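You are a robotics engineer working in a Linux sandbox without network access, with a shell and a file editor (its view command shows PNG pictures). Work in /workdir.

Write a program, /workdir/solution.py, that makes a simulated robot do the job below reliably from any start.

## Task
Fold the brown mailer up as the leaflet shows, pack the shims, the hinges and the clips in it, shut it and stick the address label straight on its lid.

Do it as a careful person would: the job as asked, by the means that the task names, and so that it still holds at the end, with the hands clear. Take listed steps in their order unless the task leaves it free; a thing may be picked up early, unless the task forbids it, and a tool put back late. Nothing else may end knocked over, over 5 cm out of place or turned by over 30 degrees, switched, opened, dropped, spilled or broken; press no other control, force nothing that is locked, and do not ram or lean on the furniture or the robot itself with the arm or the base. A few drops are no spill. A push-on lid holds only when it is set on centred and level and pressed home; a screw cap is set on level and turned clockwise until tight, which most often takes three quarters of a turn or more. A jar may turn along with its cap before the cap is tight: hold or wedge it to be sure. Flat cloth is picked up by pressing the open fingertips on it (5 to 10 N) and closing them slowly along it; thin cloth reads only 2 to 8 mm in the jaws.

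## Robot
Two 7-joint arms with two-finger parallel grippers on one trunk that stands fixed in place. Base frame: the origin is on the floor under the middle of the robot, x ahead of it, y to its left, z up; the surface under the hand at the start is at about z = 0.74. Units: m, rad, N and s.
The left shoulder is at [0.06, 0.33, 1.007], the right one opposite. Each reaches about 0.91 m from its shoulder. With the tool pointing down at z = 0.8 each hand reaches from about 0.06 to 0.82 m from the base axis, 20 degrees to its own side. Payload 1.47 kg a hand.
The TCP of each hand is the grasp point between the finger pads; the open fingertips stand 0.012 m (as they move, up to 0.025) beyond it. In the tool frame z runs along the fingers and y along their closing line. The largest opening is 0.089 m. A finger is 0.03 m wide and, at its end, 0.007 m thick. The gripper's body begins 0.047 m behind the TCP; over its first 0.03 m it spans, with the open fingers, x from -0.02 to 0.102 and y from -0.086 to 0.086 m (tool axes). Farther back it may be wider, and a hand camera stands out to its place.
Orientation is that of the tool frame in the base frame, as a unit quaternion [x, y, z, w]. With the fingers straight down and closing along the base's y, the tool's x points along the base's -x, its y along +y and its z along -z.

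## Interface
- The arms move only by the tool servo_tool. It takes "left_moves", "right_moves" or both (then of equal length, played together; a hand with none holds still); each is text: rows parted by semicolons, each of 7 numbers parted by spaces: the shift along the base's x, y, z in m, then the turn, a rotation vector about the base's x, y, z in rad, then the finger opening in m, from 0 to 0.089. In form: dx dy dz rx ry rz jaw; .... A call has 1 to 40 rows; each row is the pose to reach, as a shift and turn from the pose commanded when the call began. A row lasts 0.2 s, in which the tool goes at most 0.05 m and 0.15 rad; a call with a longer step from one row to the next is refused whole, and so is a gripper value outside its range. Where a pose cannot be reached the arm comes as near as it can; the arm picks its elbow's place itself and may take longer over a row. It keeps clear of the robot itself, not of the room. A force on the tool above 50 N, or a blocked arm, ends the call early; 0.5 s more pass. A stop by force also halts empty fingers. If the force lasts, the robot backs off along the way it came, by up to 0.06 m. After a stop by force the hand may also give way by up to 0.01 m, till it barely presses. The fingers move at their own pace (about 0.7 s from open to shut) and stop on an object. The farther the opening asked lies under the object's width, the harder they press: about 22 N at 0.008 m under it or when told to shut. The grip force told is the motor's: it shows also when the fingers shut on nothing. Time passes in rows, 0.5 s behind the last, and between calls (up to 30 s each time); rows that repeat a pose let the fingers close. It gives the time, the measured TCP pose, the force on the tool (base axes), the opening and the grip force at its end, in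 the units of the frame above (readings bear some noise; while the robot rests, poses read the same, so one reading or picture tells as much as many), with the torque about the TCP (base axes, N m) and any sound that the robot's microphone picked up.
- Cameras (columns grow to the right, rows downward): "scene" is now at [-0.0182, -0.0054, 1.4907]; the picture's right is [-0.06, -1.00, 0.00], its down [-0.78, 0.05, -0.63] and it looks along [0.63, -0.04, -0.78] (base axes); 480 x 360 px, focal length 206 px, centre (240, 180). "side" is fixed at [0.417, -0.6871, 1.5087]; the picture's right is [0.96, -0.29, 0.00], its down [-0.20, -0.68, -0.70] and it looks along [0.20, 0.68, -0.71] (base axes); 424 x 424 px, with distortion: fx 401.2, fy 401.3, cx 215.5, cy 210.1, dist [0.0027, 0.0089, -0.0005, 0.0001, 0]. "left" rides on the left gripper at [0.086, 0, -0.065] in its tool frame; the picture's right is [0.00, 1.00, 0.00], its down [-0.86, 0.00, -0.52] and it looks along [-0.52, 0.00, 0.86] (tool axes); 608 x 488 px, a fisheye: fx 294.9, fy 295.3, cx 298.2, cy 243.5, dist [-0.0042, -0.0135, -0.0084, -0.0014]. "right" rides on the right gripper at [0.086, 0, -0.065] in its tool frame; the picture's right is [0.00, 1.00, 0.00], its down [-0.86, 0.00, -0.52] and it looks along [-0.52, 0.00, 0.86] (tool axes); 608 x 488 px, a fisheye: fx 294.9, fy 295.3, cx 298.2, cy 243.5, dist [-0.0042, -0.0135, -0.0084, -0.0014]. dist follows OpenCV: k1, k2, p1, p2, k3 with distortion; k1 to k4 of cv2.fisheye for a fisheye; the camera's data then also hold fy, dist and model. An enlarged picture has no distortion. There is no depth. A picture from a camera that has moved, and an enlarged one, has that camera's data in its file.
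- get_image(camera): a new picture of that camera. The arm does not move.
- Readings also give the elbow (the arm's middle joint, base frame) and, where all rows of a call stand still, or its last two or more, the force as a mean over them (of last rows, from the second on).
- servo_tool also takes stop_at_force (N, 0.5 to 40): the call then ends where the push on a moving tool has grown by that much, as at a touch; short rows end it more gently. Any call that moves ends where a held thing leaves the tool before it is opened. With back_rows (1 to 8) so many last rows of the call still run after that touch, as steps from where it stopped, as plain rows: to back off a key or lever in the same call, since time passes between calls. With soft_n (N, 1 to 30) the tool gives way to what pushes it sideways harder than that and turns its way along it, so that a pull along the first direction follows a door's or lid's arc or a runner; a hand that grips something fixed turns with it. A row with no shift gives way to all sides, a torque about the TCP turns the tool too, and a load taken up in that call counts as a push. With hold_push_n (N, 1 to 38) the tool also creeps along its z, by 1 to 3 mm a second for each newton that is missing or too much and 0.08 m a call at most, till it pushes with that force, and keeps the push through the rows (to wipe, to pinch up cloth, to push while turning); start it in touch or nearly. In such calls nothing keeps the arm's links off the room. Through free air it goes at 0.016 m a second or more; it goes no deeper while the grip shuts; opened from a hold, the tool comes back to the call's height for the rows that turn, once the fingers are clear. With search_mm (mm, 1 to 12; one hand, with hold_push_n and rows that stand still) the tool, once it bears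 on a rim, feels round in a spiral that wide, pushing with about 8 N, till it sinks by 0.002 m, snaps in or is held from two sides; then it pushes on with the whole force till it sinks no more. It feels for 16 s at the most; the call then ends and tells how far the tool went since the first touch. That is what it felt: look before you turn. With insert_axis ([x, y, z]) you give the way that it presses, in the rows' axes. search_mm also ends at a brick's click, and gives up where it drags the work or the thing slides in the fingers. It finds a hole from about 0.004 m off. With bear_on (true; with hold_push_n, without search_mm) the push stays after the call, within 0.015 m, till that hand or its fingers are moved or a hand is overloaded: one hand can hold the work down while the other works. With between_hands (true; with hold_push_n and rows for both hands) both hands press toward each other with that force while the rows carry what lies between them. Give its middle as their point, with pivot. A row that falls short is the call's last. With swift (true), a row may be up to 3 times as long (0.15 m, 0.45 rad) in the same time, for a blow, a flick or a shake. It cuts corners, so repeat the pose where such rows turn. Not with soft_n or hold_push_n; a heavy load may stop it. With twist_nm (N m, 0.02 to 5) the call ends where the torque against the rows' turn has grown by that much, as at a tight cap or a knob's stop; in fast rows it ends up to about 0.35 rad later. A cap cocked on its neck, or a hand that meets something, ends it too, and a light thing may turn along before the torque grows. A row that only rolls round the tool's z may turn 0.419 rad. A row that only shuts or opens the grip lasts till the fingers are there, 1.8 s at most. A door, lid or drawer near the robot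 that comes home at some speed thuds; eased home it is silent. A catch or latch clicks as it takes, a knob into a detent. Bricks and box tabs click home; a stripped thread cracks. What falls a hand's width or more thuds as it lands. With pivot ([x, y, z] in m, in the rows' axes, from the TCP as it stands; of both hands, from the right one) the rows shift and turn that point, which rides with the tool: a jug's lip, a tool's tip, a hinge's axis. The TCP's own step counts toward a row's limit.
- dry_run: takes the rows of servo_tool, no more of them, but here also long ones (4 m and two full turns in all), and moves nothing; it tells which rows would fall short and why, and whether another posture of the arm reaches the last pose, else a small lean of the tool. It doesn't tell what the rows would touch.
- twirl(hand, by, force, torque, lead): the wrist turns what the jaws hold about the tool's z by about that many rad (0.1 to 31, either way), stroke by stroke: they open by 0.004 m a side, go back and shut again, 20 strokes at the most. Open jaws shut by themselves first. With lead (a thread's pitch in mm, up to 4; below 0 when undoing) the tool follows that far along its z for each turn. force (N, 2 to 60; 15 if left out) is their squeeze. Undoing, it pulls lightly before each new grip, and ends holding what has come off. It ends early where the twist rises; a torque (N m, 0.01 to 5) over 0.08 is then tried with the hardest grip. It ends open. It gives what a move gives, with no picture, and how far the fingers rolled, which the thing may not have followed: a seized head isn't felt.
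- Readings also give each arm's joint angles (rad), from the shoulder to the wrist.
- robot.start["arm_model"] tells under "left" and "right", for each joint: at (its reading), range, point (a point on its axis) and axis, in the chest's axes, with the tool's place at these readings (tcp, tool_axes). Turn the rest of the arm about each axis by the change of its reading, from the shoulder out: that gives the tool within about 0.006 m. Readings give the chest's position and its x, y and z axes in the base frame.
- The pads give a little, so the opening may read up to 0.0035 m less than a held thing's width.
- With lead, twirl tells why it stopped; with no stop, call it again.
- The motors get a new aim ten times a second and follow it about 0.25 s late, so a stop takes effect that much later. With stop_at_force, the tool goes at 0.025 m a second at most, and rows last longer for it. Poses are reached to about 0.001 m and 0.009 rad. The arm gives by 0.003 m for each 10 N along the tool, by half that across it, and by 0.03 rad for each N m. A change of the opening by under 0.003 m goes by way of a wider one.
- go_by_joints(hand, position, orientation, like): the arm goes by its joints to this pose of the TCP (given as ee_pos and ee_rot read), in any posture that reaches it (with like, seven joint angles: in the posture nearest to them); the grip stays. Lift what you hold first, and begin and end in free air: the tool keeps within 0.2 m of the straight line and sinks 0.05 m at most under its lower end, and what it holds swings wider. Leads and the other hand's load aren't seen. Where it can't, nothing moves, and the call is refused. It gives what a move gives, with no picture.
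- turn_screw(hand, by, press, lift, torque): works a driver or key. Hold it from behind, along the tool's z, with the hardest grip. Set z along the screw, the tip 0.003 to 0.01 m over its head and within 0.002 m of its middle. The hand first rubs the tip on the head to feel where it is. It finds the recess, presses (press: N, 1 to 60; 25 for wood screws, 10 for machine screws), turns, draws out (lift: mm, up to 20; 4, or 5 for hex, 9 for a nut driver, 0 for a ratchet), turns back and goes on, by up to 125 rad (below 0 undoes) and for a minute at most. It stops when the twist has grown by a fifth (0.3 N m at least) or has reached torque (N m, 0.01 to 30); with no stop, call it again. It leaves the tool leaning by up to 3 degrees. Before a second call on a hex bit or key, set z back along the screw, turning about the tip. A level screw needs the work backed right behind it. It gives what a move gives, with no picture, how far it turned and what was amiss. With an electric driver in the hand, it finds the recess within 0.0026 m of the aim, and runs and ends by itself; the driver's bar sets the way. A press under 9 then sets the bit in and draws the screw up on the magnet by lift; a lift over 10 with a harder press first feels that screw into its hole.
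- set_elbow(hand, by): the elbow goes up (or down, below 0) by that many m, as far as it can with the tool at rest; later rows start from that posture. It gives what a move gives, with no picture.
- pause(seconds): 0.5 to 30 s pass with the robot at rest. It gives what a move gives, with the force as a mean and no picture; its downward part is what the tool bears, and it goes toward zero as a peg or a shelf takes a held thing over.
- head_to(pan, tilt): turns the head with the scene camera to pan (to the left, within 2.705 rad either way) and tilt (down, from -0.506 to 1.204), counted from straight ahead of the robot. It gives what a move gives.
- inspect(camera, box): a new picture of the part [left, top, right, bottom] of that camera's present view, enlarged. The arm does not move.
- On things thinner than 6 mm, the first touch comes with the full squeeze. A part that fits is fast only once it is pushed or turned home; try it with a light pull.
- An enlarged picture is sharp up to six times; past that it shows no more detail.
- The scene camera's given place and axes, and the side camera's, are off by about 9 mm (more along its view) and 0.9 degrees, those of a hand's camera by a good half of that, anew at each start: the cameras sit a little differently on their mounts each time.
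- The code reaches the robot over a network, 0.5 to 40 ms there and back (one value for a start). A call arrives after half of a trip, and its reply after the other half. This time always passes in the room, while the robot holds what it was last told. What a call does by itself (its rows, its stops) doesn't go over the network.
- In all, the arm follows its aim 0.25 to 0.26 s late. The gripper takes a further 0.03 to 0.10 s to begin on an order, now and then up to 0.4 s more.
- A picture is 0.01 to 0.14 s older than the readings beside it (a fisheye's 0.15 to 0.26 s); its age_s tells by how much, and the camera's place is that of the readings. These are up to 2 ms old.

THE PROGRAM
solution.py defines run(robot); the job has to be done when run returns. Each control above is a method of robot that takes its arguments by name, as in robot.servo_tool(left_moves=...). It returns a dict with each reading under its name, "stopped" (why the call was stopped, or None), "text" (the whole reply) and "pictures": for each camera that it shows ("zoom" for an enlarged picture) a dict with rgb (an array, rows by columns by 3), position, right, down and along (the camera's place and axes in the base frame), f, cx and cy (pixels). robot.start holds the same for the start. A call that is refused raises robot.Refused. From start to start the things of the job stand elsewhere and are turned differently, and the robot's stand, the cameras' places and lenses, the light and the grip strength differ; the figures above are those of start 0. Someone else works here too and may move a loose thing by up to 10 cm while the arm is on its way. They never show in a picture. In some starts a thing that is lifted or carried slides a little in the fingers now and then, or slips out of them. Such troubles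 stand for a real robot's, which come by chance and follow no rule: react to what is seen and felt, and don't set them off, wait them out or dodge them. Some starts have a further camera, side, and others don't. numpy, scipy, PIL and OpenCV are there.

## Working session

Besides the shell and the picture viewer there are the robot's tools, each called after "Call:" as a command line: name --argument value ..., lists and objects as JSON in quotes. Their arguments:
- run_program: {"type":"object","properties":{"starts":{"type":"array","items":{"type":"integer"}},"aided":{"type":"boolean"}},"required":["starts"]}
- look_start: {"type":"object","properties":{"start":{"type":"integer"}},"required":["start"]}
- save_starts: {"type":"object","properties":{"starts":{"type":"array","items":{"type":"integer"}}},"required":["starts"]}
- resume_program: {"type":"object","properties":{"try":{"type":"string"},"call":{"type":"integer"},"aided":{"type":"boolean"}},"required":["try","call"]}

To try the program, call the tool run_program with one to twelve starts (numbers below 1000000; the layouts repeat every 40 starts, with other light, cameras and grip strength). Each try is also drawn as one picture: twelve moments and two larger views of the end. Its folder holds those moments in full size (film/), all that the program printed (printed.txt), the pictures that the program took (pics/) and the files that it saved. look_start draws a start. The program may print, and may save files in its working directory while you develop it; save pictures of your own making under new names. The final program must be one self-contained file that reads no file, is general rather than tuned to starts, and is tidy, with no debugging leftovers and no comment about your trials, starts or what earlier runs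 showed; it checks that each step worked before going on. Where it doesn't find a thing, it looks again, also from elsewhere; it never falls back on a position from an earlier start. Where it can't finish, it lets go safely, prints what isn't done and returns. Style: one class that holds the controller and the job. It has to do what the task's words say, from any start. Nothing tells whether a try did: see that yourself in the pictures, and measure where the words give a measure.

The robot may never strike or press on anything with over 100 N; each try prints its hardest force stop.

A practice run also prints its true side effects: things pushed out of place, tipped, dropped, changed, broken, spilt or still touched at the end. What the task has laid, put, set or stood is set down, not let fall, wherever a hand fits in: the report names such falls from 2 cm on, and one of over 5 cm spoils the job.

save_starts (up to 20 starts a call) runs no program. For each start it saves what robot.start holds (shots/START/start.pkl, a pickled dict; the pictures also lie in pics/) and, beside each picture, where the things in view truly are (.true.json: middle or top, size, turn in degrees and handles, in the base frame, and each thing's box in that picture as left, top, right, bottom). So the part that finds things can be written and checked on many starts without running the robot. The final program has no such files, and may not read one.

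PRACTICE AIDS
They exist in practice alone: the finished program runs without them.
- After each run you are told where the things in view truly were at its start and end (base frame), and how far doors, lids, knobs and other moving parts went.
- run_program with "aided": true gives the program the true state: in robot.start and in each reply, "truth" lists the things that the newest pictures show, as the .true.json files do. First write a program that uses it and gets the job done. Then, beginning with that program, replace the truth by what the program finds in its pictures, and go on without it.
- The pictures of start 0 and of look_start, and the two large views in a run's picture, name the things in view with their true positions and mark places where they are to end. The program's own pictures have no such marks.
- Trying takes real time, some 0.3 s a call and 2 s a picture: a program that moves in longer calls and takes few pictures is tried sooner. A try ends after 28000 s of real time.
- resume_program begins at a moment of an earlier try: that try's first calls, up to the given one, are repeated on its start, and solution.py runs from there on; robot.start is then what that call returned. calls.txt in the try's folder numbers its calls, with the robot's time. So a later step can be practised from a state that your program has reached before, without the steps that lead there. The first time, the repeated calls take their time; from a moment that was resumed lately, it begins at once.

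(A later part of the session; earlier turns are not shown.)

Call:
run_program --starts '[0,12,16,31,37]' --aided true

```text
start 0: the program ran to its end; ended at 313 s after 191 calls; force stops 0; side effects: parcel left inner is still touched; picture: runs/078_start0/film.png
truly, at the start (base frame, m): brown mailer middle [0.518, -0.03, 0.741], turned -86.0 degrees; shims middle [0.638, 0.327, 0.748], turned 102.0 degrees; brown mailer inside top [0.522, -0.029, 0.743], turned -86.0 degrees; hinges middle [0.754, 0.154, 0.748], turned -61.0 degrees; clips middle [0.505, 0.257, 0.748], turned -161.0 degrees; address label middle [0.646, -0.402, 0.815], turned -117.0 degrees; brown mailer left inner wall middle [0.501, 0.182, 0.741], turned to 0.0 degrees (shut 90.0, open 0.0); brown mailer left wall top middle [0.504, 0.144, 0.741], turned to 0.0 degrees (shut 90.0, open 0.0); brown mailer left outer wall middle [0.507, 0.104, 0.741], turned to -0.0 degrees (shut 90.0, open 0.0); brown mailer left front ear middle [0.419, 0.083, 0.741], turned to -0.0 degrees (shut 90.0, open 0.0); brown mailer right front ear middle [0.437, -0.156, 0.741], turned to -0.0 degrees (shut 90.0, open 0.0); brown mailer left back ear middle [0.598, 0.096, 0.741], turned to 0.0 degrees (shut 90.0, open 0.0); brown mailer right outer wall middle [0.528, -0.164, 0.741], turned to -0.0 degrees (shut 90.0, open 0.0); brown mailer right wall top middle [0.531, -0.203, 0.741], turned to 0.0 degrees (shut 90.0, open 0.0); brown mailer front wall middle [0.427, -0.037, 0.741], turned to 0.0 degrees (shut 90.0, open 0.0); brown mailer right inner wall middle [0.534, -0.242, 0.741], turned to 0.0 degrees (shut 90.0, open 0.0)
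truly, at the end (base frame, m): brown mailer middle [0.518, 0.075, 0.742], turned -118.0 degrees; shims middle [0.653, 0.339, 0.748], turned 135.0 degrees; brown mailer inside top [0.521, 0.073, 0.743], turned -118.0 degrees; hinges middle [0.749, 0.366, 0.748], turned -45.0 degrees; clips middle [0.506, 0.376, 0.748], turned -180.0 degrees; address label middle [0.646, -0.402, 0.815], turned -117.0 degrees; brown mailer left inner wall middle [0.618, 0.263, 0.741], turned to 0.1 degrees (shut 90.0, open 0.0); brown mailer left wall top middle [0.6, 0.229, 0.741], turned to -0.1 degrees (shut 90.0, open 0.0); brown mailer left outer wall middle [0.581, 0.194, 0.742], turned to -0.0 degrees (shut 90.0, open 0.0); brown mailer left back ear middle [0.653, 0.139, 0.746], turned to -0.0 degrees (shut 90.0, open 0.0); brown mailer left front ear middle [0.521, 0.183, 0.783], turned to 86.1 degrees (shut 90.0, open 0.0); brown mailer right inner wall middle [0.418, -0.112, 0.742], turned to 0.2 degrees (shut 90.0, open 0.0); brown mailer right wall top middle [0.436, -0.078, 0.742], turned to -0.2 degrees (shut 90.0, open 0.0); brown mailer left lid wing middle [0.73, 0.091, 0.758], turned to 0.1 degrees (shut 90.0, open 0.0); brown mailer right back ear middle [0.541, -0.073, 0.746], turned to -0.2 degrees (shut 90.0, open 0.0); brown mailer right outer wall middle [0.455, -0.043, 0.742], turned to 0.0 degrees (shut 90.0, open 0.0)
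truly, parts that move: brown mailer left inner wall turns from 90 (shut) to 0 (open) degrees: 0 at the start, -0.5 to 0.5 on the way, 0.1 at the end; brown mailer left wall top turns from 90 (shut) to 0 (open) degrees: 0 at the start, -0.5 to 0 on the way, -0.1 at the end; brown mailer left outer wall turns from 90 (shut) to 0 (open) degrees: -0 at the start, -0 to 2.4 on the way, -0 at the end; brown mailer left front ear turns from 90 (shut) to 0 (open) degrees: -0 at the start, -1.7 to 170.7 on the way, 86.1 at the end; brown mailer right front ear turns from 90 (shut) to 0 (open) degrees: -0 at the start, -1.8 to -0 on the way, -1.2 at the end; brown mailer left back ear turns from 90 (shut) to 0 (open) degrees: 0 at the start, -0.2 to 0.1 on the way, -0 at the end; brown mailer right outer wall turns from 90 (shut) to 0 (open) degrees: -0 at the start, -0.2 to 2.4 on the way, 0 at the end; brown mailer right wall top turns from 90 (shut) to 0 (open) degrees: 0 at the start, -3.6 to 0 on the way, -0.2 at the end
FAIL ['fold', 'pack', 'shut', 'label'] an ear does not fold

start 12: the program ran to its end; ended at 272 s after 183 calls; force stops 0; side effects: packing bench is still touched; parcel right inner is still touched; picture: runs/078_start12/film.png
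truly, at the start (base frame, m): brown mailer middle [0.557, -0.055, 0.741], turned -177.0 degrees; shims middle [0.524, 0.346, 0.748], turned -174.0 degrees; brown mailer inside top [0.557, -0.059, 0.743], turned -177.0 degrees; hinges middle [0.6, 0.251, 0.748], turned 27.0 degrees; clips middle [0.443, 0.169, 0.748], turned -5.0 degrees; address label middle [0.374, -0.389, 0.815], turned -89.0 degrees; brown mailer right back ear middle [0.442, -0.152, 0.741], turned to 0.0 degrees (shut 90.0, open 0.0); brown mailer right lid wing middle [0.453, -0.242, 0.741], turned to 0.0 degrees (shut 90.0, open 0.0); brown mailer right outer wall middle [0.422, -0.062, 0.741], turned to -0.0 degrees (shut 90.0, open 0.0); brown mailer right wall top middle [0.383, -0.064, 0.741], turned to -0.0 degrees (shut 90.0, open 0.0); label feeder middle [0.422, -0.388, 0.777], turned -89.0 degrees; brown mailer right inner wall middle [0.344, -0.067, 0.741], turned to -0.0 degrees (shut 90.0, open 0.0); brown mailer back wall middle [0.561, -0.147, 0.741], turned to -0.0 degrees (shut 90.0, open 0.0); brown mailer lid middle [0.566, -0.236, 0.741], turned to -0.0 degrees (shut 90.0, open 0.0); brown mailer tuck flap middle [0.571, -0.323, 0.741], turned to -0.0 degrees (shut 90.0, open 0.0); brown mailer right front ear middle [0.432, 0.028, 0.741], turned to -0.0 degrees (shut 90.0, open 0.0)
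truly, at the end (base frame, m): brown mailer middle [0.644, -0.014, 0.742], turned -126.0 degrees; shims middle [0.521, 0.393, 0.748], turned 180.0 degrees; brown mailer inside top [0.647, -0.017, 0.743], turned -126.0 degrees; hinges middle [0.694, 0.305, 0.748], turned -45.0 degrees; clips middle [0.384, 0.384, 0.748], turned 0.0 degrees; address label middle [0.374, -0.389, 0.815], turned -89.0 degrees; brown mailer right inner wall middle [0.518, -0.185, 0.741], turned to 0.3 degrees (shut 90.0, open 0.0); brown mailer right wall top middle [0.541, -0.154, 0.741], turned to 0.0 degrees (shut 90.0, open 0.0); brown mailer right outer wall middle [0.564, -0.123, 0.742], turned to -0.4 degrees (shut 90.0, open 0.0); brown mailer left front ear middle [0.648, 0.132, 0.761], turned to 0.0 degrees (shut 90.0, open 0.0); brown mailer right front ear middle [0.505, -0.061, 0.761], turned to 0.4 degrees (shut 90.0, open 0.0); brown mailer right back ear middle [0.632, -0.154, 0.772], turned to -4.1 degrees (shut 90.0, open 0.0); brown mailer left inner wall middle [0.771, 0.156, 0.742], turned to -0.0 degrees (shut 90.0, open 0.0); brown mailer left wall top middle [0.748, 0.125, 0.742], turned to 0.1 degrees (shut 90.0, open 0.0); brown mailer left outer wall middle [0.724, 0.094, 0.742], turned to 0.4 degrees (shut 90.0, open 0.0); label feeder middle [0.422, -0.388, 0.777], turned -89.0 degrees
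truly, parts that move: brown mailer right back ear turns from 90 (shut) to 0 (open) degrees: 0 at the start, -12 to 0.1 on the way, -4.1 at the end; brown mailer right lid wing turns from 90 (shut) to 0 (open) degrees: 0 at the start, 0 to 0.1 on the way, 0.1 at the end; brown mailer right outer wall turns from 90 (shut) to 0 (open) degrees: -0 at the start, -0.4 to 1.9 on the way, -0.4 at the end; brown mailer right wall top turns from 90 (shut) to 0 (open) degrees: -0 at the start, -1.4 to -0 on the way, 0 at the end; brown mailer right inner wall turns from 90 (shut) to 0 (open) degrees: -0 at the start, -0.3 to 1 on the way, 0.3 at the end; brown mailer back wall turns from 90 (shut) to 0 (open) degrees: -0 at the start, -0 to 144.1 on the way, 61.8 at the end; brown mailer lid turns from 90 (shut) to 0 (open) degrees: -0 at the start, -0 to 1.2 on the way, 0.1 at the end; brown mailer tuck flap turns from 90 (shut) to 0 (open) degrees: -0 at the start, -0.4 to -0 on the way, -0.4 at the end
FAIL ['fold', 'pack', 'shut', 'label'] the arm does not get where it should

start 16: the program ran to its end; ended at 355 s after 210 calls; force stops 1, the hardest at 50 N; side effects: parcel left inner is still touched; parcel label feed is still touched; picture: runs/078_start16/film.png
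truly, at the start (base frame, m): brown mailer middle [0.54, -0.094, 0.741], turned 85.0 degrees; shims middle [0.422, 0.166, 0.748], turned 140.0 degrees; brown mailer inside top [0.536, -0.093, 0.743], turned 85.0 degrees; hinges middle [0.727, 0.239, 0.748], turned -55.0 degrees; clips middle [0.635, 0.365, 0.748], turned 61.0 degrees; address label middle [0.445, -0.421, 0.815], turned -89.0 degrees; brown mailer left back ear middle [0.441, -0.206, 0.741], turned to 0.0 degrees (shut 90.0, open 0.0); brown mailer back wall middle [0.449, -0.087, 0.741], turned to -0.0 degrees (shut 90.0, open 0.0); brown mailer right back ear middle [0.46, 0.033, 0.741], turned to 0.0 degrees (shut 90.0, open 0.0); brown mailer right inner wall middle [0.557, 0.118, 0.741], turned to 0.0 degrees (shut 90.0, open 0.0); brown mailer right lid wing middle [0.369, 0.034, 0.741], turned to 0.0 degrees (shut 90.0, open 0.0); brown mailer right wall top middle [0.554, 0.08, 0.741], turned to 0.0 degrees (shut 90.0, open 0.0); brown mailer left lid wing middle [0.351, -0.193, 0.741], turned to 0.0 degrees (shut 90.0, open 0.0); brown mailer lid middle [0.359, -0.079, 0.741], turned to -0.0 degrees (shut 90.0, open 0.0); brown mailer left outer wall middle [0.53, -0.228, 0.741], turned to -0.0 degrees (shut 90.0, open 0.0); brown mailer right outer wall middle [0.551, 0.04, 0.741], turned to -0.0 degrees (shut 90.0, open 0.0)
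truly, at the end (base frame, m): brown mailer middle [0.547, 0.052, 0.742], turned -116.0 degrees; shims middle [0.425, 0.381, 0.748], turned 180.0 degrees; brown mailer inside top [0.551, 0.05, 0.743], turned -116.0 degrees; hinges middle [0.748, 0.279, 0.748], turned 0.0 degrees; clips middle [0.635, 0.365, 0.748], turned 61.0 degrees; address label middle [0.445, -0.421, 0.815], turned -89.0 degrees; brown mailer left inner wall middle [0.642, 0.242, 0.741], turned to 0.1 degrees (shut 90.0, open 0.0); brown mailer left wall top middle [0.625, 0.207, 0.741], turned to -0.1 degrees (shut 90.0, open 0.0); brown mailer right back ear middle [0.574, -0.095, 0.75], turned to -0.3 degrees (shut 90.0, open 0.0); brown mailer left outer wall middle [0.607, 0.172, 0.742], turned to 0.0 degrees (shut 90.0, open 0.0); brown mailer right lid wing middle [0.656, -0.129, 0.771], turned to 0.5 degrees (shut 90.0, open 0.0); brown mailer right wall top middle [0.47, -0.104, 0.742], turned to -0.2 degrees (shut 90.0, open 0.0); brown mailer right outer wall middle [0.488, -0.069, 0.742], turned to 0.0 degrees (shut 90.0, open 0.0); brown mailer left back ear middle [0.68, 0.119, 0.75], turned to -0.2 degrees (shut 90.0, open 0.0); brown mailer right inner wall middle [0.453, -0.139, 0.742], turned to 0.2 degrees (shut 90.0, open 0.0); brown mailer left front ear middle [0.53, 0.181, 0.778], turned to 57.4 degrees (shut 90.0, open 0.0)
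truly, parts that move: brown mailer left back ear turns from 90 (shut) to 0 (open) degrees: 0 at the start, -0.3 to 0.2 on the way, -0.2 at the end; brown mailer back wall turns from 90 (shut) to 0 (open) degrees: -0 at the start, -0 to 52.3 on the way, 12.4 at the end; brown mailer right back ear turns from 90 (shut) to 0 (open) degrees: 0 at the start, -1 to 1.4 on the way, -0.3 at the end; brown mailer right inner wall turns from 90 (shut) to 0 (open) degrees: 0 at the start, 0 to 5.4 on the way, 0.2 at the end; brown mailer right lid wing turns from 90 (shut) to 0 (open) degrees: 0 at the start, 0 to 0.5 on the way, 0.5 at the end; brown mailer right wall top turns from 90 (shut) to 0 (open) degrees: 0 at the start, -3.4 to 1 on the way, -0.2 at the end; brown mailer left lid wing turns from 90 (shut) to 0 (open) degrees: 0 at the start, 0 to 0.1 on the way, 0.1 at the end; brown mailer lid turns from 90 (shut) to 0 (open) degrees: -0 at the start, -1.3 to 0.3 on the way, -0.7 at the end
FAIL ['fold', 'pack', 'shut', 'label'] a move was cut short: stopped in row 16 (right hand): the arm was blocked; the commanded pose is now

start 31: the program ran to its end; ended at 349 s after 226 calls; force stops 0; side effects: parcel is still touched; parcel right front ear is still touched; parcel left front ear is still touched; parcel right back ear is still touched; parcel left back ear is still touched; parcel left side is still touched; picture: runs/078_start31/film.png
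truly, at the start (base frame, m): brown mailer middle [0.504, 0.055, 0.741], turned -89.0 degrees; shims middle [0.717, 0.381, 0.748], turned 3.0 degrees; brown mailer inside top [0.508, 0.055, 0.743], turned -89.0 degrees; hinges middle [0.722, 0.263, 0.748], turned -23.0 degrees; clips middle [0.521, 0.446, 0.748], turned -92.0 degrees; address label middle [0.675, -0.265, 0.815], turned -98.0 degrees; brown mailer right front ear middle [0.415, -0.066, 0.741], turned to -0.0 degrees (shut 90.0, open 0.0); brown mailer right outer wall middle [0.506, -0.079, 0.741], turned to -0.0 degrees (shut 90.0, open 0.0); brown mailer right wall top middle [0.506, -0.119, 0.741], turned to 0.0 degrees (shut 90.0, open 0.0); brown mailer right inner wall middle [0.507, -0.157, 0.741], turned to 0.0 degrees (shut 90.0, open 0.0); brown mailer right back ear middle [0.596, -0.063, 0.741], turned to 0.0 degrees (shut 90.0, open 0.0); brown mailer front wall middle [0.413, 0.054, 0.741], turned to -0.0 degrees (shut 90.0, open 0.0); brown mailer left front ear middle [0.412, 0.174, 0.741], turned to -0.0 degrees (shut 90.0, open 0.0); brown mailer back wall middle [0.596, 0.056, 0.741], turned to -0.0 degrees (shut 90.0, open 0.0); brown mailer left inner wall middle [0.501, 0.268, 0.741], turned to 0.0 degrees (shut 90.0, open 0.0); brown mailer left wall top middle [0.502, 0.229, 0.741], turned to 0.0 degrees (shut 90.0, open 0.0)
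truly, at the end (base frame, m): brown mailer middle [0.514, 0.087, 0.741], turned -80.0 degrees; shims middle [0.731, 0.409, 0.748], turned 0.0 degrees; brown mailer inside top [0.518, 0.088, 0.743], turned -80.0 degrees; hinges middle [0.721, 0.495, 0.748], turned 0.0 degrees; clips middle [0.522, 0.472, 0.748], turned 0.0 degrees; address label middle [0.675, -0.265, 0.815], turned -98.0 degrees; brown mailer right front ear middle [0.501, -0.013, 0.775], turned to 87.8 degrees (shut 90.0, open 0.0); brown mailer left front ear middle [0.469, 0.175, 0.775], turned to 90.3 degrees (shut 90.0, open 0.0); brown mailer left back ear middle [0.526, 0.185, 0.775], turned to 90.2 degrees (shut 90.0, open 0.0); brown mailer right back ear middle [0.559, -0.003, 0.775], turned to 87.9 degrees (shut 90.0, open 0.0); brown mailer right outer wall middle [0.536, -0.046, 0.742], turned to 0.0 degrees (shut 90.0, open 0.0); brown mailer left outer wall middle [0.491, 0.219, 0.742], turned to 0.4 degrees (shut 90.0, open 0.0); brown mailer right wall top middle [0.543, -0.084, 0.742], turned to 0.7 degrees (shut 90.0, open 0.0); brown mailer left wall top middle [0.484, 0.258, 0.742], turned to -0.4 degrees (shut 90.0, open 0.0); brown mailer front wall middle [0.46, 0.078, 0.777], turned to 92.5 degrees (shut 90.0, open 0.0); brown mailer back wall middle [0.567, 0.096, 0.778], turned to 92.5 degrees (shut 90.0, open 0.0)
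truly, parts that move: brown mailer right front ear turns from 90 (shut) to 0 (open) degrees: -0 at the start, -22.4 to 170.7 on the way, 87.8 at the end; brown mailer right outer wall turns from 90 (shut) to 0 (open) degrees: -0 at the start, -0.1 to 2 on the way, 0 at the end; brown mailer right wall top turns from 90 (shut) to 0 (open) degrees: 0 at the start, -0.4 to 0.7 on the way, 0.7 at the end; brown mailer right inner wall turns from 90 (shut) to 0 (open) degrees: 0 at the start, -0.4 to 0.5 on the way, 0.5 at the end; brown mailer right back ear turns from 90 (shut) to 0 (open) degrees: 0 at the start, -16.4 to 160.5 on the way, 87.9 at the end; brown mailer front wall turns from 90 (shut) to 0 (open) degrees: -0 at the start, -0.1 to 148.1 on the way, 92.5 at the end; brown mailer left front ear turns from 90 (shut) to 0 (open) degrees: -0 at the start, -9.4 to 167.9 on the way, 90.3 at the end; brown mailer back wall turns from 90 (shut) to 0 (open) degrees: -0 at the start, -0 to 145.8 on the way, 92.5 at the end
FAIL ['fold', 'pack', 'shut', 'label'] the tabs do not click home

start 37: the program ran to its end; ended at 357 s after 222 calls; force stops 0; side effects: parcel is still touched; parcel right front ear is still touched; parcel left front ear is still touched; parcel right back ear is still touched; parcel left back ear is still touched; parcel right side is still touched; picture: runs/078_start37/film.png
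truly, at the start (base frame, m): brown mailer middle [0.639, -0.15, 0.741], turned 111.0 degrees; shims middle [0.577, 0.176, 0.748], turned 180.0 degrees; brown mailer inside top [0.635, -0.151, 0.743], turned 111.0 degrees; hinges middle [0.831, 0.102, 0.748], turned 123.0 degrees; clips middle [0.7, 0.248, 0.748], turned -95.0 degrees; address label middle [0.505, -0.478, 0.815], turned -93.0 degrees; brown mailer lid middle [0.469, -0.214, 0.741], turned to -0.0 degrees (shut 90.0, open 0.0); brown mailer tuck flap middle [0.388, -0.244, 0.741], turned to -0.0 degrees (shut 90.0, open 0.0); brown mailer right lid wing middle [0.43, -0.107, 0.741], turned to 0.0 degrees (shut 90.0, open 0.0); brown mailer back wall middle [0.553, -0.182, 0.741], turned to -0.0 degrees (shut 90.0, open 0.0); brown mailer left lid wing middle [0.51, -0.32, 0.741], turned to 0.0 degrees (shut 90.0, open 0.0); brown mailer right back ear middle [0.513, -0.069, 0.741], turned to 0.0 degrees (shut 90.0, open 0.0); brown mailer left back ear middle [0.597, -0.293, 0.741], turned to 0.0 degrees (shut 90.0, open 0.0); brown mailer right outer wall middle [0.592, -0.024, 0.741], turned to -0.0 degrees (shut 90.0, open 0.0); brown mailer right wall top middle [0.578, 0.013, 0.741], turned to 0.0 degrees (shut 90.0, open 0.0); brown mailer left outer wall middle [0.686, -0.276, 0.741], turned to -0.0 degrees (shut 90.0, open 0.0)
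truly, at the end (base frame, m): brown mailer middle [0.497, -0.004, 0.741], turned -90.0 degrees; shims middle [0.576, 0.382, 0.748], turned -180.0 degrees; brown mailer inside top [0.501, -0.004, 0.743], turned -90.0 degrees; hinges middle [0.746, 0.389, 0.748], turned 122.0 degrees; clips middle [0.703, 0.296, 0.748], turned -45.0 degrees; address label middle [0.505, -0.478, 0.815], turned -93.0 degrees; brown mailer right front ear middle [0.465, -0.1, 0.777], turned to 87.0 degrees (shut 90.0, open 0.0); brown mailer left back ear middle [0.526, 0.091, 0.775], turned to 90.0 degrees (shut 90.0, open 0.0); brown mailer left front ear middle [0.465, 0.091, 0.777], turned to 89.6 degrees (shut 90.0, open 0.0); brown mailer right back ear middle [0.526, -0.1, 0.775], turned to 87.0 degrees (shut 90.0, open 0.0); brown mailer right outer wall middle [0.497, -0.138, 0.742], turned to 0.0 degrees (shut 90.0, open 0.0); brown mailer left outer wall middle [0.497, 0.131, 0.742], turned to 0.3 degrees (shut 90.0, open 0.0); brown mailer right wall top middle [0.497, -0.178, 0.742], turned to -0.2 degrees (shut 90.0, open 0.0); brown mailer left wall top middle [0.497, 0.17, 0.742], turned to -0.4 degrees (shut 90.0, open 0.0); brown mailer back wall middle [0.551, -0.004, 0.778], turned to 92.5 degrees (shut 90.0, open 0.0); brown mailer front wall middle [0.44, -0.004, 0.777], turned to 88.7 degrees (shut 90.0, open 0.0)
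truly, parts that move: brown mailer lid turns from 90 (shut) to 0 (open) degrees: -0 at the start, -0.4 to 1.2 on the way, 0.5 at the end; brown mailer tuck flap turns from 90 (shut) to 0 (open) degrees: -0 at the start, -0.1 to 0.1 on the way, -0.1 at the end; brown mailer right lid wing turns from 90 (shut) to 0 (open) degrees: 0 at the start, 0 to 2.2 on the way, 0.8 at the end; brown mailer back wall turns from 90 (shut) to 0 (open) degrees: -0 at the start, -0 to 147.2 on the way, 92.5 at the end; brown mailer left lid wing turns from 90 (shut) to 0 (open) degrees: 0 at the start, -1.8 to 0.1 on the way, 0.1 at the end; brown mailer right back ear turns from 90 (shut) to 0 (open) degrees: 0 at the start, -20.7 to 164.6 on the way, 87 at the end; brown mailer left back ear turns from 90 (shut) to 0 (open) degrees: 0 at the start, -20.7 to 170.2 on the way, 90 at the end; brown mailer right outer wall turns from 90 (shut) to 0 (open) degrees: -0 at the start, -0.1 to 2.3 on the way, 0 at the end
FAIL ['fold', 'pack', 'shut', 'label'] the tabs do not click home
```

```bash
cd /workdir; for s in 0 12; do echo == $s; sed -n '/## fold_walls/,$p' runs/078_start$s/log.txt | cut -c1-170 | grep -v "^\(touch\|yaw\|palm\|##\)"; done
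```

```text
== 0
press t136 r 0.9 107.6 2.6 0 -0 1 F[0,2,24] J[0.0,0.8,0.5] b(-1,2 y-0 t0)
swung 0.00 t148 l -21.5 -4.1 164.7 -181 -25 14 F[0,-3,3] J[0.6,0.4,-3.0] b(-0,22 y-0 t50) B=50 F=54
press t162 r 209.2 1.0 5.9 90 -15 2 F[-2,-3,26] J[0.7,0.5,1.1] b(0,5 y1 t10)
   see strips 0.44 [495, -2, -88] err 5.3 3.3 -2.3
ramp t168 l 56.7 249.1 16.9 -90 -50 0 F[0,0,0] J[1.3,1.3,-2.0] b(3,-4 y2 t10) B=12
hard t176 l 44.4 -2.9 13.5 -90 0 -0 F[0,0,0] J[0.3,0.7,-1.2] b(3,-4 y2 t10) F=24 B=12
   see strips 0.44 [496, -2, -88] err 12.5 3.5 -0.1
ear t192 l 40.5 38.5 9.6 -90 0 23 F[1,0,0] J[-0.1,0.2,-0.7] b(3,-13 y0 t10) Rto=-3 B=12
ear rest t194  b(3,-13 y0 t10) Rto=-3
   see strips 0.44 [496, -2, -88] err 13.1 3.4 -0.2
hard t205 l -63.3 -7.9 20.5 -180 -0 0 F[1,-6,9] J[-0.2,0.8,-2.2] b(1,47 y-14 t0) F=136 B=15
   see strips 0.79 [559, 2, -103] err -0.3 -0.0 0.1
ear t217 l 42.0 -29.4 9.1 -180 -18 -5 F[0,0,-1] J[-0.6,0.8,-2.6] b(-0,4 y-1 t0) LFE=171 F=65 B=15
ear rest t219  b(0,3 y-1 t0) LFE=87
   see strips 0.80 [562, 1, -104] err -0.3 0.5 0.2
   see strips 0.43 [565, 1, -104] err 9.0 -3.1 -2.9
press t234 l 208.8 -2.7 4.6 -90 -15 -0 F[1,-5,21] J[-0.5,0.9,-1.4] b(0,-11 y3 t0) LFE=87
ear t247 r 40.0 37.0 9.9 -90 -0 23 F[0,0,1] J[0.3,0.3,-0.8] b(-27,-42 y-4 t0) B=12 LFE=86
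ear rest t249  b(-27,-42 y-4 t0) LFE=86
   see strips 0.84 [542, 36, -111] err -0.8 -0.4 0.4
   see strips 0.48 [543, 35, -110] err 14.3 -7.4 -0.1
press t264 l 208.8 -2.4 4.5 -90 -15 -0 F[0,-5,21] J[-0.5,0.9,-1.5] b(-3,-16 y-1 t0) LFE=86 B=13
ear t274 r 40.1 37.2 10.4 -90 0 23 F[0,0,0] J[0.5,0.4,-0.9] b(-3,-20 y-2 t0) B=7 LFE=86 F=64
ear rest t276  b(-3,-20 y-2 t0) LFE=86
   see strips 0.89 [539, 37, -112] err -0.4 -1.0 0.4
   see strips 0.75 [540, 37, -112] err 1.4 -2.4 -0.3
press t290 l 210.1 -0.9 5.9 -90 -14 0 F[1,2,21] J[-0.5,0.9,-1.5] b(-1,-3 y0 t0) LFE=86
ear t299 r 40.1 37.6 11.5 -90 0 23 F[0,1,0] J[1.6,1.3,-1.2] b(-28,-37 y-6 t0) B=8 LFE=86
ear rest t301  b(-28,-37 y-6 t0) LFE=86
   see strips 0.50 [518, 75, -118] err -1.5 -2.2 -0.4
   see strips 0.59 [519, 75, -118] err 4.9 5.2 -1.0
press t313 l 210.0 -1.2 5.7 -90 -15 -0 F[0,0,21] J[-0.6,1.0,-1.7] b(7,-3 y1 t0) LFE=86
['guarded:1208', 'work:1123', 'f:1232', 'fold_walls:1074', 'fold_ear:1049', 'tries:126'] RuntimeError('an ear does not fold')
FAIL t313 l 210.0 -1.2 5.7 -90 -15 -0 F[0,0,21] J[-0.6,1.0,-1.7] b(7,-3 y1 t0) LFE=86
FAIL t313 r 299.9 79.2 100.3 -97 -6 10 F[0,0,0] J[1.4,1.5,-1.9] b(7,-3 y1 t0) LFE=86
== 12
press t191 r 0.8 108.0 2.8 -0 -0 1 F[-1,4,18] J[0.0,0.8,0.5] b(0,-0 y-0 t0)
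swung 0.00 t202 l -23.4 -6.5 162.6 -181 -24 14 F[1,-3,2] J[0.5,0.4,-3.0] b(-0,20 y-0 t49) B=48 F=55
press t215 r 209.9 0.8 5.2 90 -15 2 F[1,-2,23] J[0.7,0.5,1.2] b(0,3 y1 t5)
   see strips 0.72 [494, 6, -88] err 3.2 2.8 -0.5
ramp t219 l 59.2 255.4 12.9 -90 -50 0 F[2,1,0] J[1.4,1.3,-2.0] b(3,-2 y0 t5) B=17
hard t226 l 40.7 8.4 36.8 -90 -1 1 F[4,-1,36] J[0.4,0.7,-1.2] b(3,-2 y0 t0) B=144 LBE=-12 RBE=-12 F=24
   see strips 0.73 [494, 6, -88] err -0.5 0.9 0.3
ear t241 l 41.0 38.6 13.6 -90 -1 23 F[-1,-1,1] J[-0.2,0.1,-0.7] b(1,1 y-0 t0) LBE=162 B=67 RBE=-4
ear rest t243  b(1,2 y-0 t0) LBE=82 RBE=-4
   see strips 0.75 [495, 6, -88] err -0.1 0.9 -0.0
hard t254 l -61.4 -5.9 14.8 -180 0 -0 F[1,-2,1] J[-0.2,0.8,-2.2] b(26,148 y-38 t0) RFE=7 F=49 RBE=-4 B=62
   see strips 0.86 [644, -15, -126] err 0.7 -0.3 -0.6
   ! ['left hand out of reach, approached as far as the arm can: ro']  w 8 (row 8: joint 7 at its end (1 is at the shoulder); short by 0.011 m and 0.017 rad)
   ! ['left hand out of reach, approached as far as the arm can: ro']  w 1 (row 1: joint 7 at its end (1 is at the shoulder); short by 0.009 m and 0.017 rad)
   ! ['left hand out of reach, approached as far as the arm can: ro']  w 1 (row 1: joint 7 at its end (1 is at the shoulder); short by 0.009 m and 0.017 rad)
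   ! ['left hand out of reach, approached as far as the arm can: ro']  w 1 (row 1: joint 7 at its end (1 is at the shoulder); short by 0.008 m and 0.017 rad)
   ! ['left hand out of reach, approached as far as the arm can: ro']  w 1 (row 1: joint 7 at its end (1 is at the shoulder); short by 0.01 m and 0.017 rad)
   ! ['left hand out of reach, approached as far as the arm can: ro']  w 1 (row 1: joint 7 at its end (1 is at the shoulder); short by 0.009 m and 0.017 rad)
   ! ['left hand out of reach, approached as far as the arm can: ro']  w 1 (row 1: joint 7 at its end (1 is at the shoulder); short by 0.009 m and 0.017 rad)
   ! ['left hand out of reach, approached as far as the arm can: ro']  w 1 (row 1: joint 7 at its end (1 is at the shoulder); short by 0.009 m and 0.017 rad)
['guarded:1208', 'work:1123', 'f:1232', 'fold_walls:1069', 'fold_ear:1050', 'f:1232', 'fold_front_ear:767', 'go:1182', 'go:224', 'play:228', 'tries:126'] RuntimeError('th
FAIL t272 l 187.1 -118.2 88.3 181 -17 0 F[0,0,0] J[-1.5,1.9,-3.1] b(-1,-1 y1 t0) RBE=-4
FAIL t272 r 240.0 -7.1 4.4 52 -12 -8 F[-1,0,21] J[0.7,0.5,1.2] b(-1,-1 y1 t0) RBE=-4
```

```bash
cd /workdir; for s in 31 37; do echo == $s; sed -n '/## fold_walls/,$p' runs/078_start$s/log.txt | cut -c1-170 | grep -v "^\(palm\|ear rest\|stood rest\)"; done
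```

```text
== 31
## fold_walls call 118
press t170 r 0.5 107.7 2.6 -0 -0 1 F[0,2,20] J[-0.0,1.1,0.5] b(-0,0 y-0 t0)
touch t176 l -21.8 -126.7 0.2 -176 0 -0 F[2,-3,0] J[0.6,0.6,-2.6] b(-0,0 y-0 t0)
yaw t178 l -21.6 -126.6 10.8 -181 -12 -1 F[1,-9,1] J[0.8,0.4,-3.0] b(-0,1 y-0 t3) B=3
swung 0.00 t182 l -21.7 -6.5 163.5 -181 -25 14 F[0,-3,2] J[0.2,0.3,-2.7] b(-1,22 y-0 t50) B=50 F=50
press t195 r 210.1 -0.6 6.2 90 -15 0 F[-1,-2,25] J[0.6,0.6,1.3] b(-0,1 y-0 t0)
   see strips 0.77 [510, 85, -80] err -1.1 0.9 -0.0
## raise_backl call 140
ramp t199 l 58.2 250.4 17.6 -90 -50 0 F[4,1,0] J[1.5,1.3,-2.2] b(1,1 y0 t0) B=16
hard t206 l 39.3 9.1 37.0 -90 -1 2 F[2,5,35] J[0.4,0.7,-1.2] b(1,2 y0 t0) B=146 RBE=-16 LBE=-16 F=22
   see strips 0.79 [510, 85, -80] err -1.2 0.1 0.1
## fold_back_earl call 147
ear t221 l 38.4 38.6 9.5 -90 0 23 F[0,-1,1] J[-0.2,0.1,-0.7] b(0,0 y-0 t0) LBE=163 B=65 RBE=-7
   see strips 0.77 [510, 85, -80] err -0.8 -0.1 0.1
## raise_frontl call 152
hard t234 l -65.5 -3.6 35.5 -180 -1 2 F[6,-9,31] J[-0.1,0.7,-2.3] b(1,4 y-1 t0) RFE=-14 F=146 RBE=-7 B=58 LBE=82
hard t235 l -65.5 -2.1 33.6 -180 -1 2 F[6,-8,33] J[-0.1,0.7,-2.3] b(1,4 y-1 t0) RFE=-22 F=148 RBE=-7 B=58 LBE=82
   see strips 0.79 [513, 85, -81] err -0.6 0.3 0.4
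## fold_front_earl call 160
ear t247 l 43.8 -29.7 11.0 -180 -18 -5 F[0,0,0] J[-0.2,0.4,-2.6] b(0,0 y-0 t0) LFE=168 F=75 LBE=82 RFE=-9 B=58 RBE=-7
   see strips 0.77 [513, 85, -81] err -0.4 0.3 0.4
   ! [] stopped in row 4 (right hand): the held thing left the tool; the comma 
   see strips 1.00 [513, 85, -81] err -0.6 0.3 0.3
press t264 l 209.7 0.7 6.3 -90 -15 0 F[-3,-3,35] J[1.0,0.7,-2.2] b(0,1 y-0 t0) LBE=82 RFE=-9
## fold_back_earr call 175
ear t278 r 40.4 38.7 9.0 -90 -0 23 F[1,0,-2] J[-0.4,0.2,-0.7] b(0,1 y-0 t1) RBE=160 B=60 F=75 RFE=-9
   see strips 0.83 [513, 85, -81] err 0.0 0.0 0.2
stood t286 r 131.4 58.0 133.2 -90 -66 0 F[0,1,2] J[1.0,1.1,-2.2] b(-0,-0 y-0 t0) Rliwi=5 LBE=82 RBE=81
## fold_front_earr call 184
ear t297 r 44.6 -31.1 10.5 -180 -18 -6 F[-1,1,1] J[-0.6,0.7,-2.4] b(-1,2 y1 t0) RFE=171 F=76 RBE=81 B=76 LBE=82
   see strips 0.84 [515, 86, -80] err -0.6 -0.6 -0.5
## fold_sides call 190
   see strips 1.00 [515, 86, -80] err -0.9 -0.2 -0.4
pinch 3.4 t312 l 96.0 0.6 20.6 -180 -0 6 F[0,0,0] J[0.4,0.5,-2.9] b(-0,1 y-1 t0) F=75 B=76
bear t313 l 94.2 0.9 20.4 -180 -0 6 F[2,-4,14] J[0.4,0.5,-2.9] b(-0,1 y-1 t0) F=75 B=76
bear t314 l 95.4 1.2 19.2 -180 -0 7 F[0,-2,16] J[0.4,0.4,-2.9] b(0,2 y-1 t0) F=77 B=77
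bear t314 l 95.6 1.4 17.4 -180 -0 7 F[0,2,17] J[0.4,0.4,-2.9] b(0,2 y-1 t0) F=79 B=79
bear t315 l 96.4 -0.7 12.7 -180 -0 7 F[-1,3,13] J[0.4,0.4,-2.9] b(-1,0 y0 t0) F=84 B=84
bear t316 l 97.4 -4.7 5.5 -180 -0 7 F[-1,1,9] J[0.3,0.4,-2.9] b(-2,-4 y0 t0) F=92
bear t317 l 96.4 -2.3 5.1 -180 -0 7 F[2,-4,22] J[0.3,0.4,-2.9] b(-1,-1 y0 t0) F=92 B=92
   see strips 0.96 [513, 87, -80] err -0.7 -0.4 0.0
## raise_sider call 205
touch t325 r 253.1 -28.3 0.3 -85 0 -0 F[2,0,4] J[-0.5,0.7,-1.0] b(-0,1 y-0 t0) F=92 B=92
yaw t327 r 251.2 -29.0 11.6 -91 0 -9 F[1,0,0] J[-0.4,1.0,-1.2] b(-0,1 y-0 t0) F=92 B=92
eased t328 l 95.2 -0.1 9.9 -180 0 6 F[0,0,0] J[0.3,0.4,-2.8] b(-0,-0 y-0 t1)
up t330 r 211.9 -27.7 85.3 -91 0 -0 F[-1,1,0] J[-0.4,0.9,-1.1] b(-0,-0 y-0 t1)
half t333 r 103.7 9.4 130.2 -150 -12 4 F[0,0,1] J[-0.4,0.8,-2.1] b(-0,-0 y-0 t1) RFE=86 RBE=81
bear t334 l 95.3 0.3 5.3 -180 -0 6 F[0,1,1] J[0.3,0.4,-2.8] b(-0,1 y-0 t0) RFE=86 RBE=81
bear t335 l 95.3 0.7 5.1 -180 -0 7 F[3,-4,15] J[0.3,0.4,-2.8] b(-0,1 y-0 t0) B=92 RFE=86 RBE=81
bear t336 l 95.3 0.7 5.0 -180 -0 7 F[2,-4,22] J[0.3,0.4,-2.9] b(-0,1 y-0 t0) F=92 B=92 RFE=86 RBE=81
turned t337 r 60.7 -1.1 115.5 -180 -18 7 F[1,1,-1] J[-0.5,0.6,-2.5] b(-0,1 y-0 t0) RFE=86 RBE=81 F=92 B=92
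over t338 r 54.9 -0.3 83.7 -180 -18 7 F[0,-1,0] J[-0.6,0.6,-2.4] b(-0,1 y-0 t0) RFE=86 RBE=81 F=92
low w37.8 t339 r 62.5 -0.6 10.9 -180 -5 7 F[0,0,0] J[-0.8,0.6,-2.2] b(-0,1 y-0 t0) RFE=86 RBE=86 F=92 B=92
squeezed w3.3 t341 r 95.6 1.0 12.5 -180 0 7 F[1,0,0] J[-0.8,0.7,-2.2] b(-0,2 y-0 t0) F=92
rolled t349 r 96.6 -2.3 5.2 -180 0 8 F[0,0,7] J[-0.8,0.7,-2.1] b(-0,2 y-0 t0) F=92 B=92
['guarded:1208', 'work:1124', 'f:1232', 'fold_sides:1087', 'roll_in:826'] RuntimeError('the tabs do not click home')
FAIL t349 l 94.8 1.2 4.8 -180 -0 7 F[2,-3,20] J[0.3,0.4,-2.9] b(-0,2 y-0 t0) F=92 B=92
FAIL t349 r 96.6 -2.3 5.2 -180 0 8 F[0,0,7] J[-0.8,0.7,-2.1] b(-0,2 y-0 t0) F=92 B=92
== 37
## fold_walls call 117
press t179 r 0.7 107.9 2.8 -0 -0 1 F[0,0,23] J[0.0,0.8,0.5] b(-0,-1 y0 t0)
touch t183 l -20.6 -128.5 0.2 -176 0 0 F[0,-3,0] J[0.4,0.5,-2.5] b(-0,-1 y0 t0)
yaw t185 l -20.5 -128.7 11.9 -181 -12 -0 F[-1,-7,0] J[0.7,0.4,-2.9] b(-0,-1 y0 t3) B=3
swung 0.00 t189 l -20.5 -7.0 163.9 -181 -25 14 F[1,-2,3] J[0.6,0.4,-3.0] b(-0,21 y0 t52) B=52 F=48
press t201 r 208.9 0.3 6.2 90 -15 0 F[-1,0,22] J[0.7,0.5,1.2] b(-0,-0 y0 t0)
   see strips 0.78 [493, -5, -90] err 1.3 0.8 -0.3
## raise_backl call 137
ramp t207 l 59.0 250.2 15.5 -90 -50 0 F[5,1,1] J[1.3,1.3,-2.0] b(1,-1 y0 t1) B=15
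hard t214 l 42.0 9.9 36.6 -90 -1 1 F[2,3,34] J[0.3,0.7,-1.2] b(1,-0 y0 t0) B=144 RBE=-13 LBE=-13 F=21
hard t215 l 41.8 8.2 34.0 -90 -1 2 F[3,1,36] J[0.3,0.7,-1.2] b(1,-0 y0 t0) B=147 LBE=-21 RBE=-21 F=21
   see strips 0.79 [493, -5, -90] err 1.4 0.4 -0.3
## fold_back_earl call 145
ear t230 l 39.6 42.1 12.0 -90 -0 23 F[0,0,0] J[-0.2,0.2,-0.7] b(0,-2 y0 t0) LBE=170 B=71 RBE=-9
   see strips 0.79 [492, -5, -90] err 1.9 0.5 -0.2
## raise_frontl call 150
hard t243 l -67.4 -6.9 34.7 -180 -0 2 F[5,-11,32] J[-0.3,0.8,-2.2] b(0,3 y-1 t0) RFE=-12 F=145 RBE=-9 B=64 LBE=86
   see strips 0.78 [497, -5, -91] err 1.7 0.1 -0.2
## fold_front_earl call 157
ear t256 l 43.1 -33.3 12.8 -180 -18 -5 F[1,0,1] J[-0.3,0.5,-2.5] b(1,-2 y0 t0) LFE=168 F=72 LBE=86 B=64 RFE=-4 RBE=-9
   see strips 0.79 [497, -6, -91] err 1.6 1.0 -0.1
   see strips 1.00 [497, -5, -91] err 1.3 -0.5 -0.1
press t273 l 209.4 1.3 6.0 -90 -15 0 F[-2,-3,33] J[-0.3,0.5,-1.2] b(-0,-1 y0 t0) LFE=86 LBE=86 RFE=-4
## fold_back_earr call 172
ear t286 r 38.8 37.9 11.9 -90 0 23 F[1,0,1] J[-0.2,0.1,-0.7] b(-0,-1 y0 t0) RBE=165 B=71 F=70 RFE=-4
   see strips 0.84 [497, -5, -91] err 1.4 -1.3 -0.4
stood t294 r 131.4 61.1 136.6 -90 -66 0 F[1,-1,0] J[1.3,1.3,-2.4] b(-1,-1 y0 t0) LBE=86 LFE=86 RBE=83
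## fold_front_earr call 181
ear t305 r 41.1 -29.1 10.8 -180 -18 -5 F[0,0,0] J[-0.3,0.5,-2.5] b(-1,1 y0 t0) RFE=166 F=71 RBE=83 B=79 LBE=86 LFE=86
   see strips 0.84 [499, -5, -91] err 1.1 -0.8 -0.1
## fold_sides call 187
   see strips 1.00 [499, -5, -91] err 1.6 0.2 -0.1
pinch 3.4 t320 l 95.9 0.7 20.9 -180 -0 6 F[-1,0,0] J[-0.9,0.7,-2.1] b(1,-1 y1 t0) B=78 F=71
bear t321 l 93.7 0.8 20.4 -180 0 7 F[1,-2,14] J[-0.9,0.7,-2.0] b(0,-1 y1 t0) B=78 F=71
bear t322 l 95.5 1.1 17.4 -180 -0 7 F[0,2,15] J[-0.9,0.7,-2.0] b(0,-1 y1 t0) B=82 F=75
bear t323 l 96.4 0.9 15.0 -180 -0 7 F[-1,5,14] J[-0.9,0.7,-2.0] b(0,-1 y1 t0) LBE=87 LFE=87 B=84 F=77
bear t324 l 97.3 -0.9 11.9 -180 -0 7 F[0,6,14] J[-0.9,0.7,-2.0] b(0,-1 y1 t0) LBE=87 LFE=86 B=88 F=81
bear t325 l 96.2 -2.5 7.5 -180 -0 7 F[-1,4,14] J[-0.9,0.7,-2.0] b(0,-4 y1 t0) B=92 F=86
bear t326 l 96.1 -2.5 7.2 -180 -0 7 F[2,0,21] J[-0.9,0.7,-2.0] b(0,-4 y1 t0) B=92 F=86
   see strips 0.96 [497, -5, -90] err 1.8 0.1 -0.1
## raise_sider call 201
touch t333 r 252.8 -28.8 0.2 -86 0 0 F[2,0,3] J[-0.5,0.6,-1.0] b(0,-2 y0 t0) B=92 F=87
yaw t336 r 251.1 -29.0 10.3 -91 0 -9 F[0,0,0] J[-0.5,0.8,-1.1] b(0,-2 y0 t0) B=92 F=87
eased t337 l 96.4 -1.6 10.1 -181 0 6 F[0,-1,0] J[-0.9,0.7,-2.0] b(-1,-5 y0 t1) F=87
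up t339 r 210.8 -28.6 85.2 -91 -0 0 F[0,0,0] J[-0.3,0.8,-1.2] b(-1,-6 y-1 t1) F=87
half t341 r 105.0 9.7 129.4 -150 -12 5 F[0,0,0] J[0.0,0.6,-2.3] b(-1,-6 y-1 t1) F=87 RFE=88 RBE=83
bear t342 l 95.2 0.8 6.2 -181 -0 7 F[3,-3,7] J[-0.9,0.7,-2.0] b(0,-4 y-1 t0) B=92 F=87 RFE=88 RBE=83
bear t343 l 95.3 0.8 6.2 -181 -0 7 F[1,2,15] J[-0.9,0.7,-2.0] b(0,-4 y-1 t0) B=92 F=87 RFE=87 RBE=83
bear t344 l 95.1 0.8 5.9 -181 -0 7 F[2,1,21] J[-0.9,0.7,-2.0] b(0,-4 y-1 t0) B=92 RFE=87 RBE=83
turned t345 r 59.7 0.3 116.0 -180 -18 7 F[0,1,0] J[-0.2,0.5,-2.6] b(0,-4 y-1 t0) RBE=83 RFE=87 B=92
over t346 r 54.7 -0.1 82.0 -180 -18 7 F[0,0,0] J[-0.3,0.4,-2.5] b(0,-4 y-1 t0) RBE=83 RFE=87 B=92
low w37.2 t347 r 63.5 0.4 12.5 -180 -5 7 F[1,0,0] J[-0.7,0.5,-2.1] b(-2,-1 y0 t0) RFE=87 RBE=83 B=92
squeezed w3.3 t349 r 94.6 -2.1 12.7 -180 0 7 F[-3,0,0] J[-0.8,0.6,-2.1] b(-1,-2 y0 t1) B=92
rolled t357 r 96.3 -1.8 4.5 -180 0 7 F[4,-2,12] J[-0.9,0.7,-2.0] b(-1,-2 y0 t0) RFE=87 RBE=87 B=92
['guarded:1208', 'work:1124', 'f:1232', 'fold_sides:1087', 'roll_in:826'] RuntimeError('the tabs do not click home')
FAIL t357 l 96.0 1.0 4.8 -181 -0 7 F[2,2,19] J[-0.9,0.7,-2.0] b(-1,-2 y0 t0) RFE=87 RBE=87 B=92
FAIL t357 r 96.3 -1.8 4.5 -180 0 7 F[4,-2,12] J[-0.9,0.7,-2.0] b(-1,-2 y0 t0) RFE=87 RBE=87 B=92
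```

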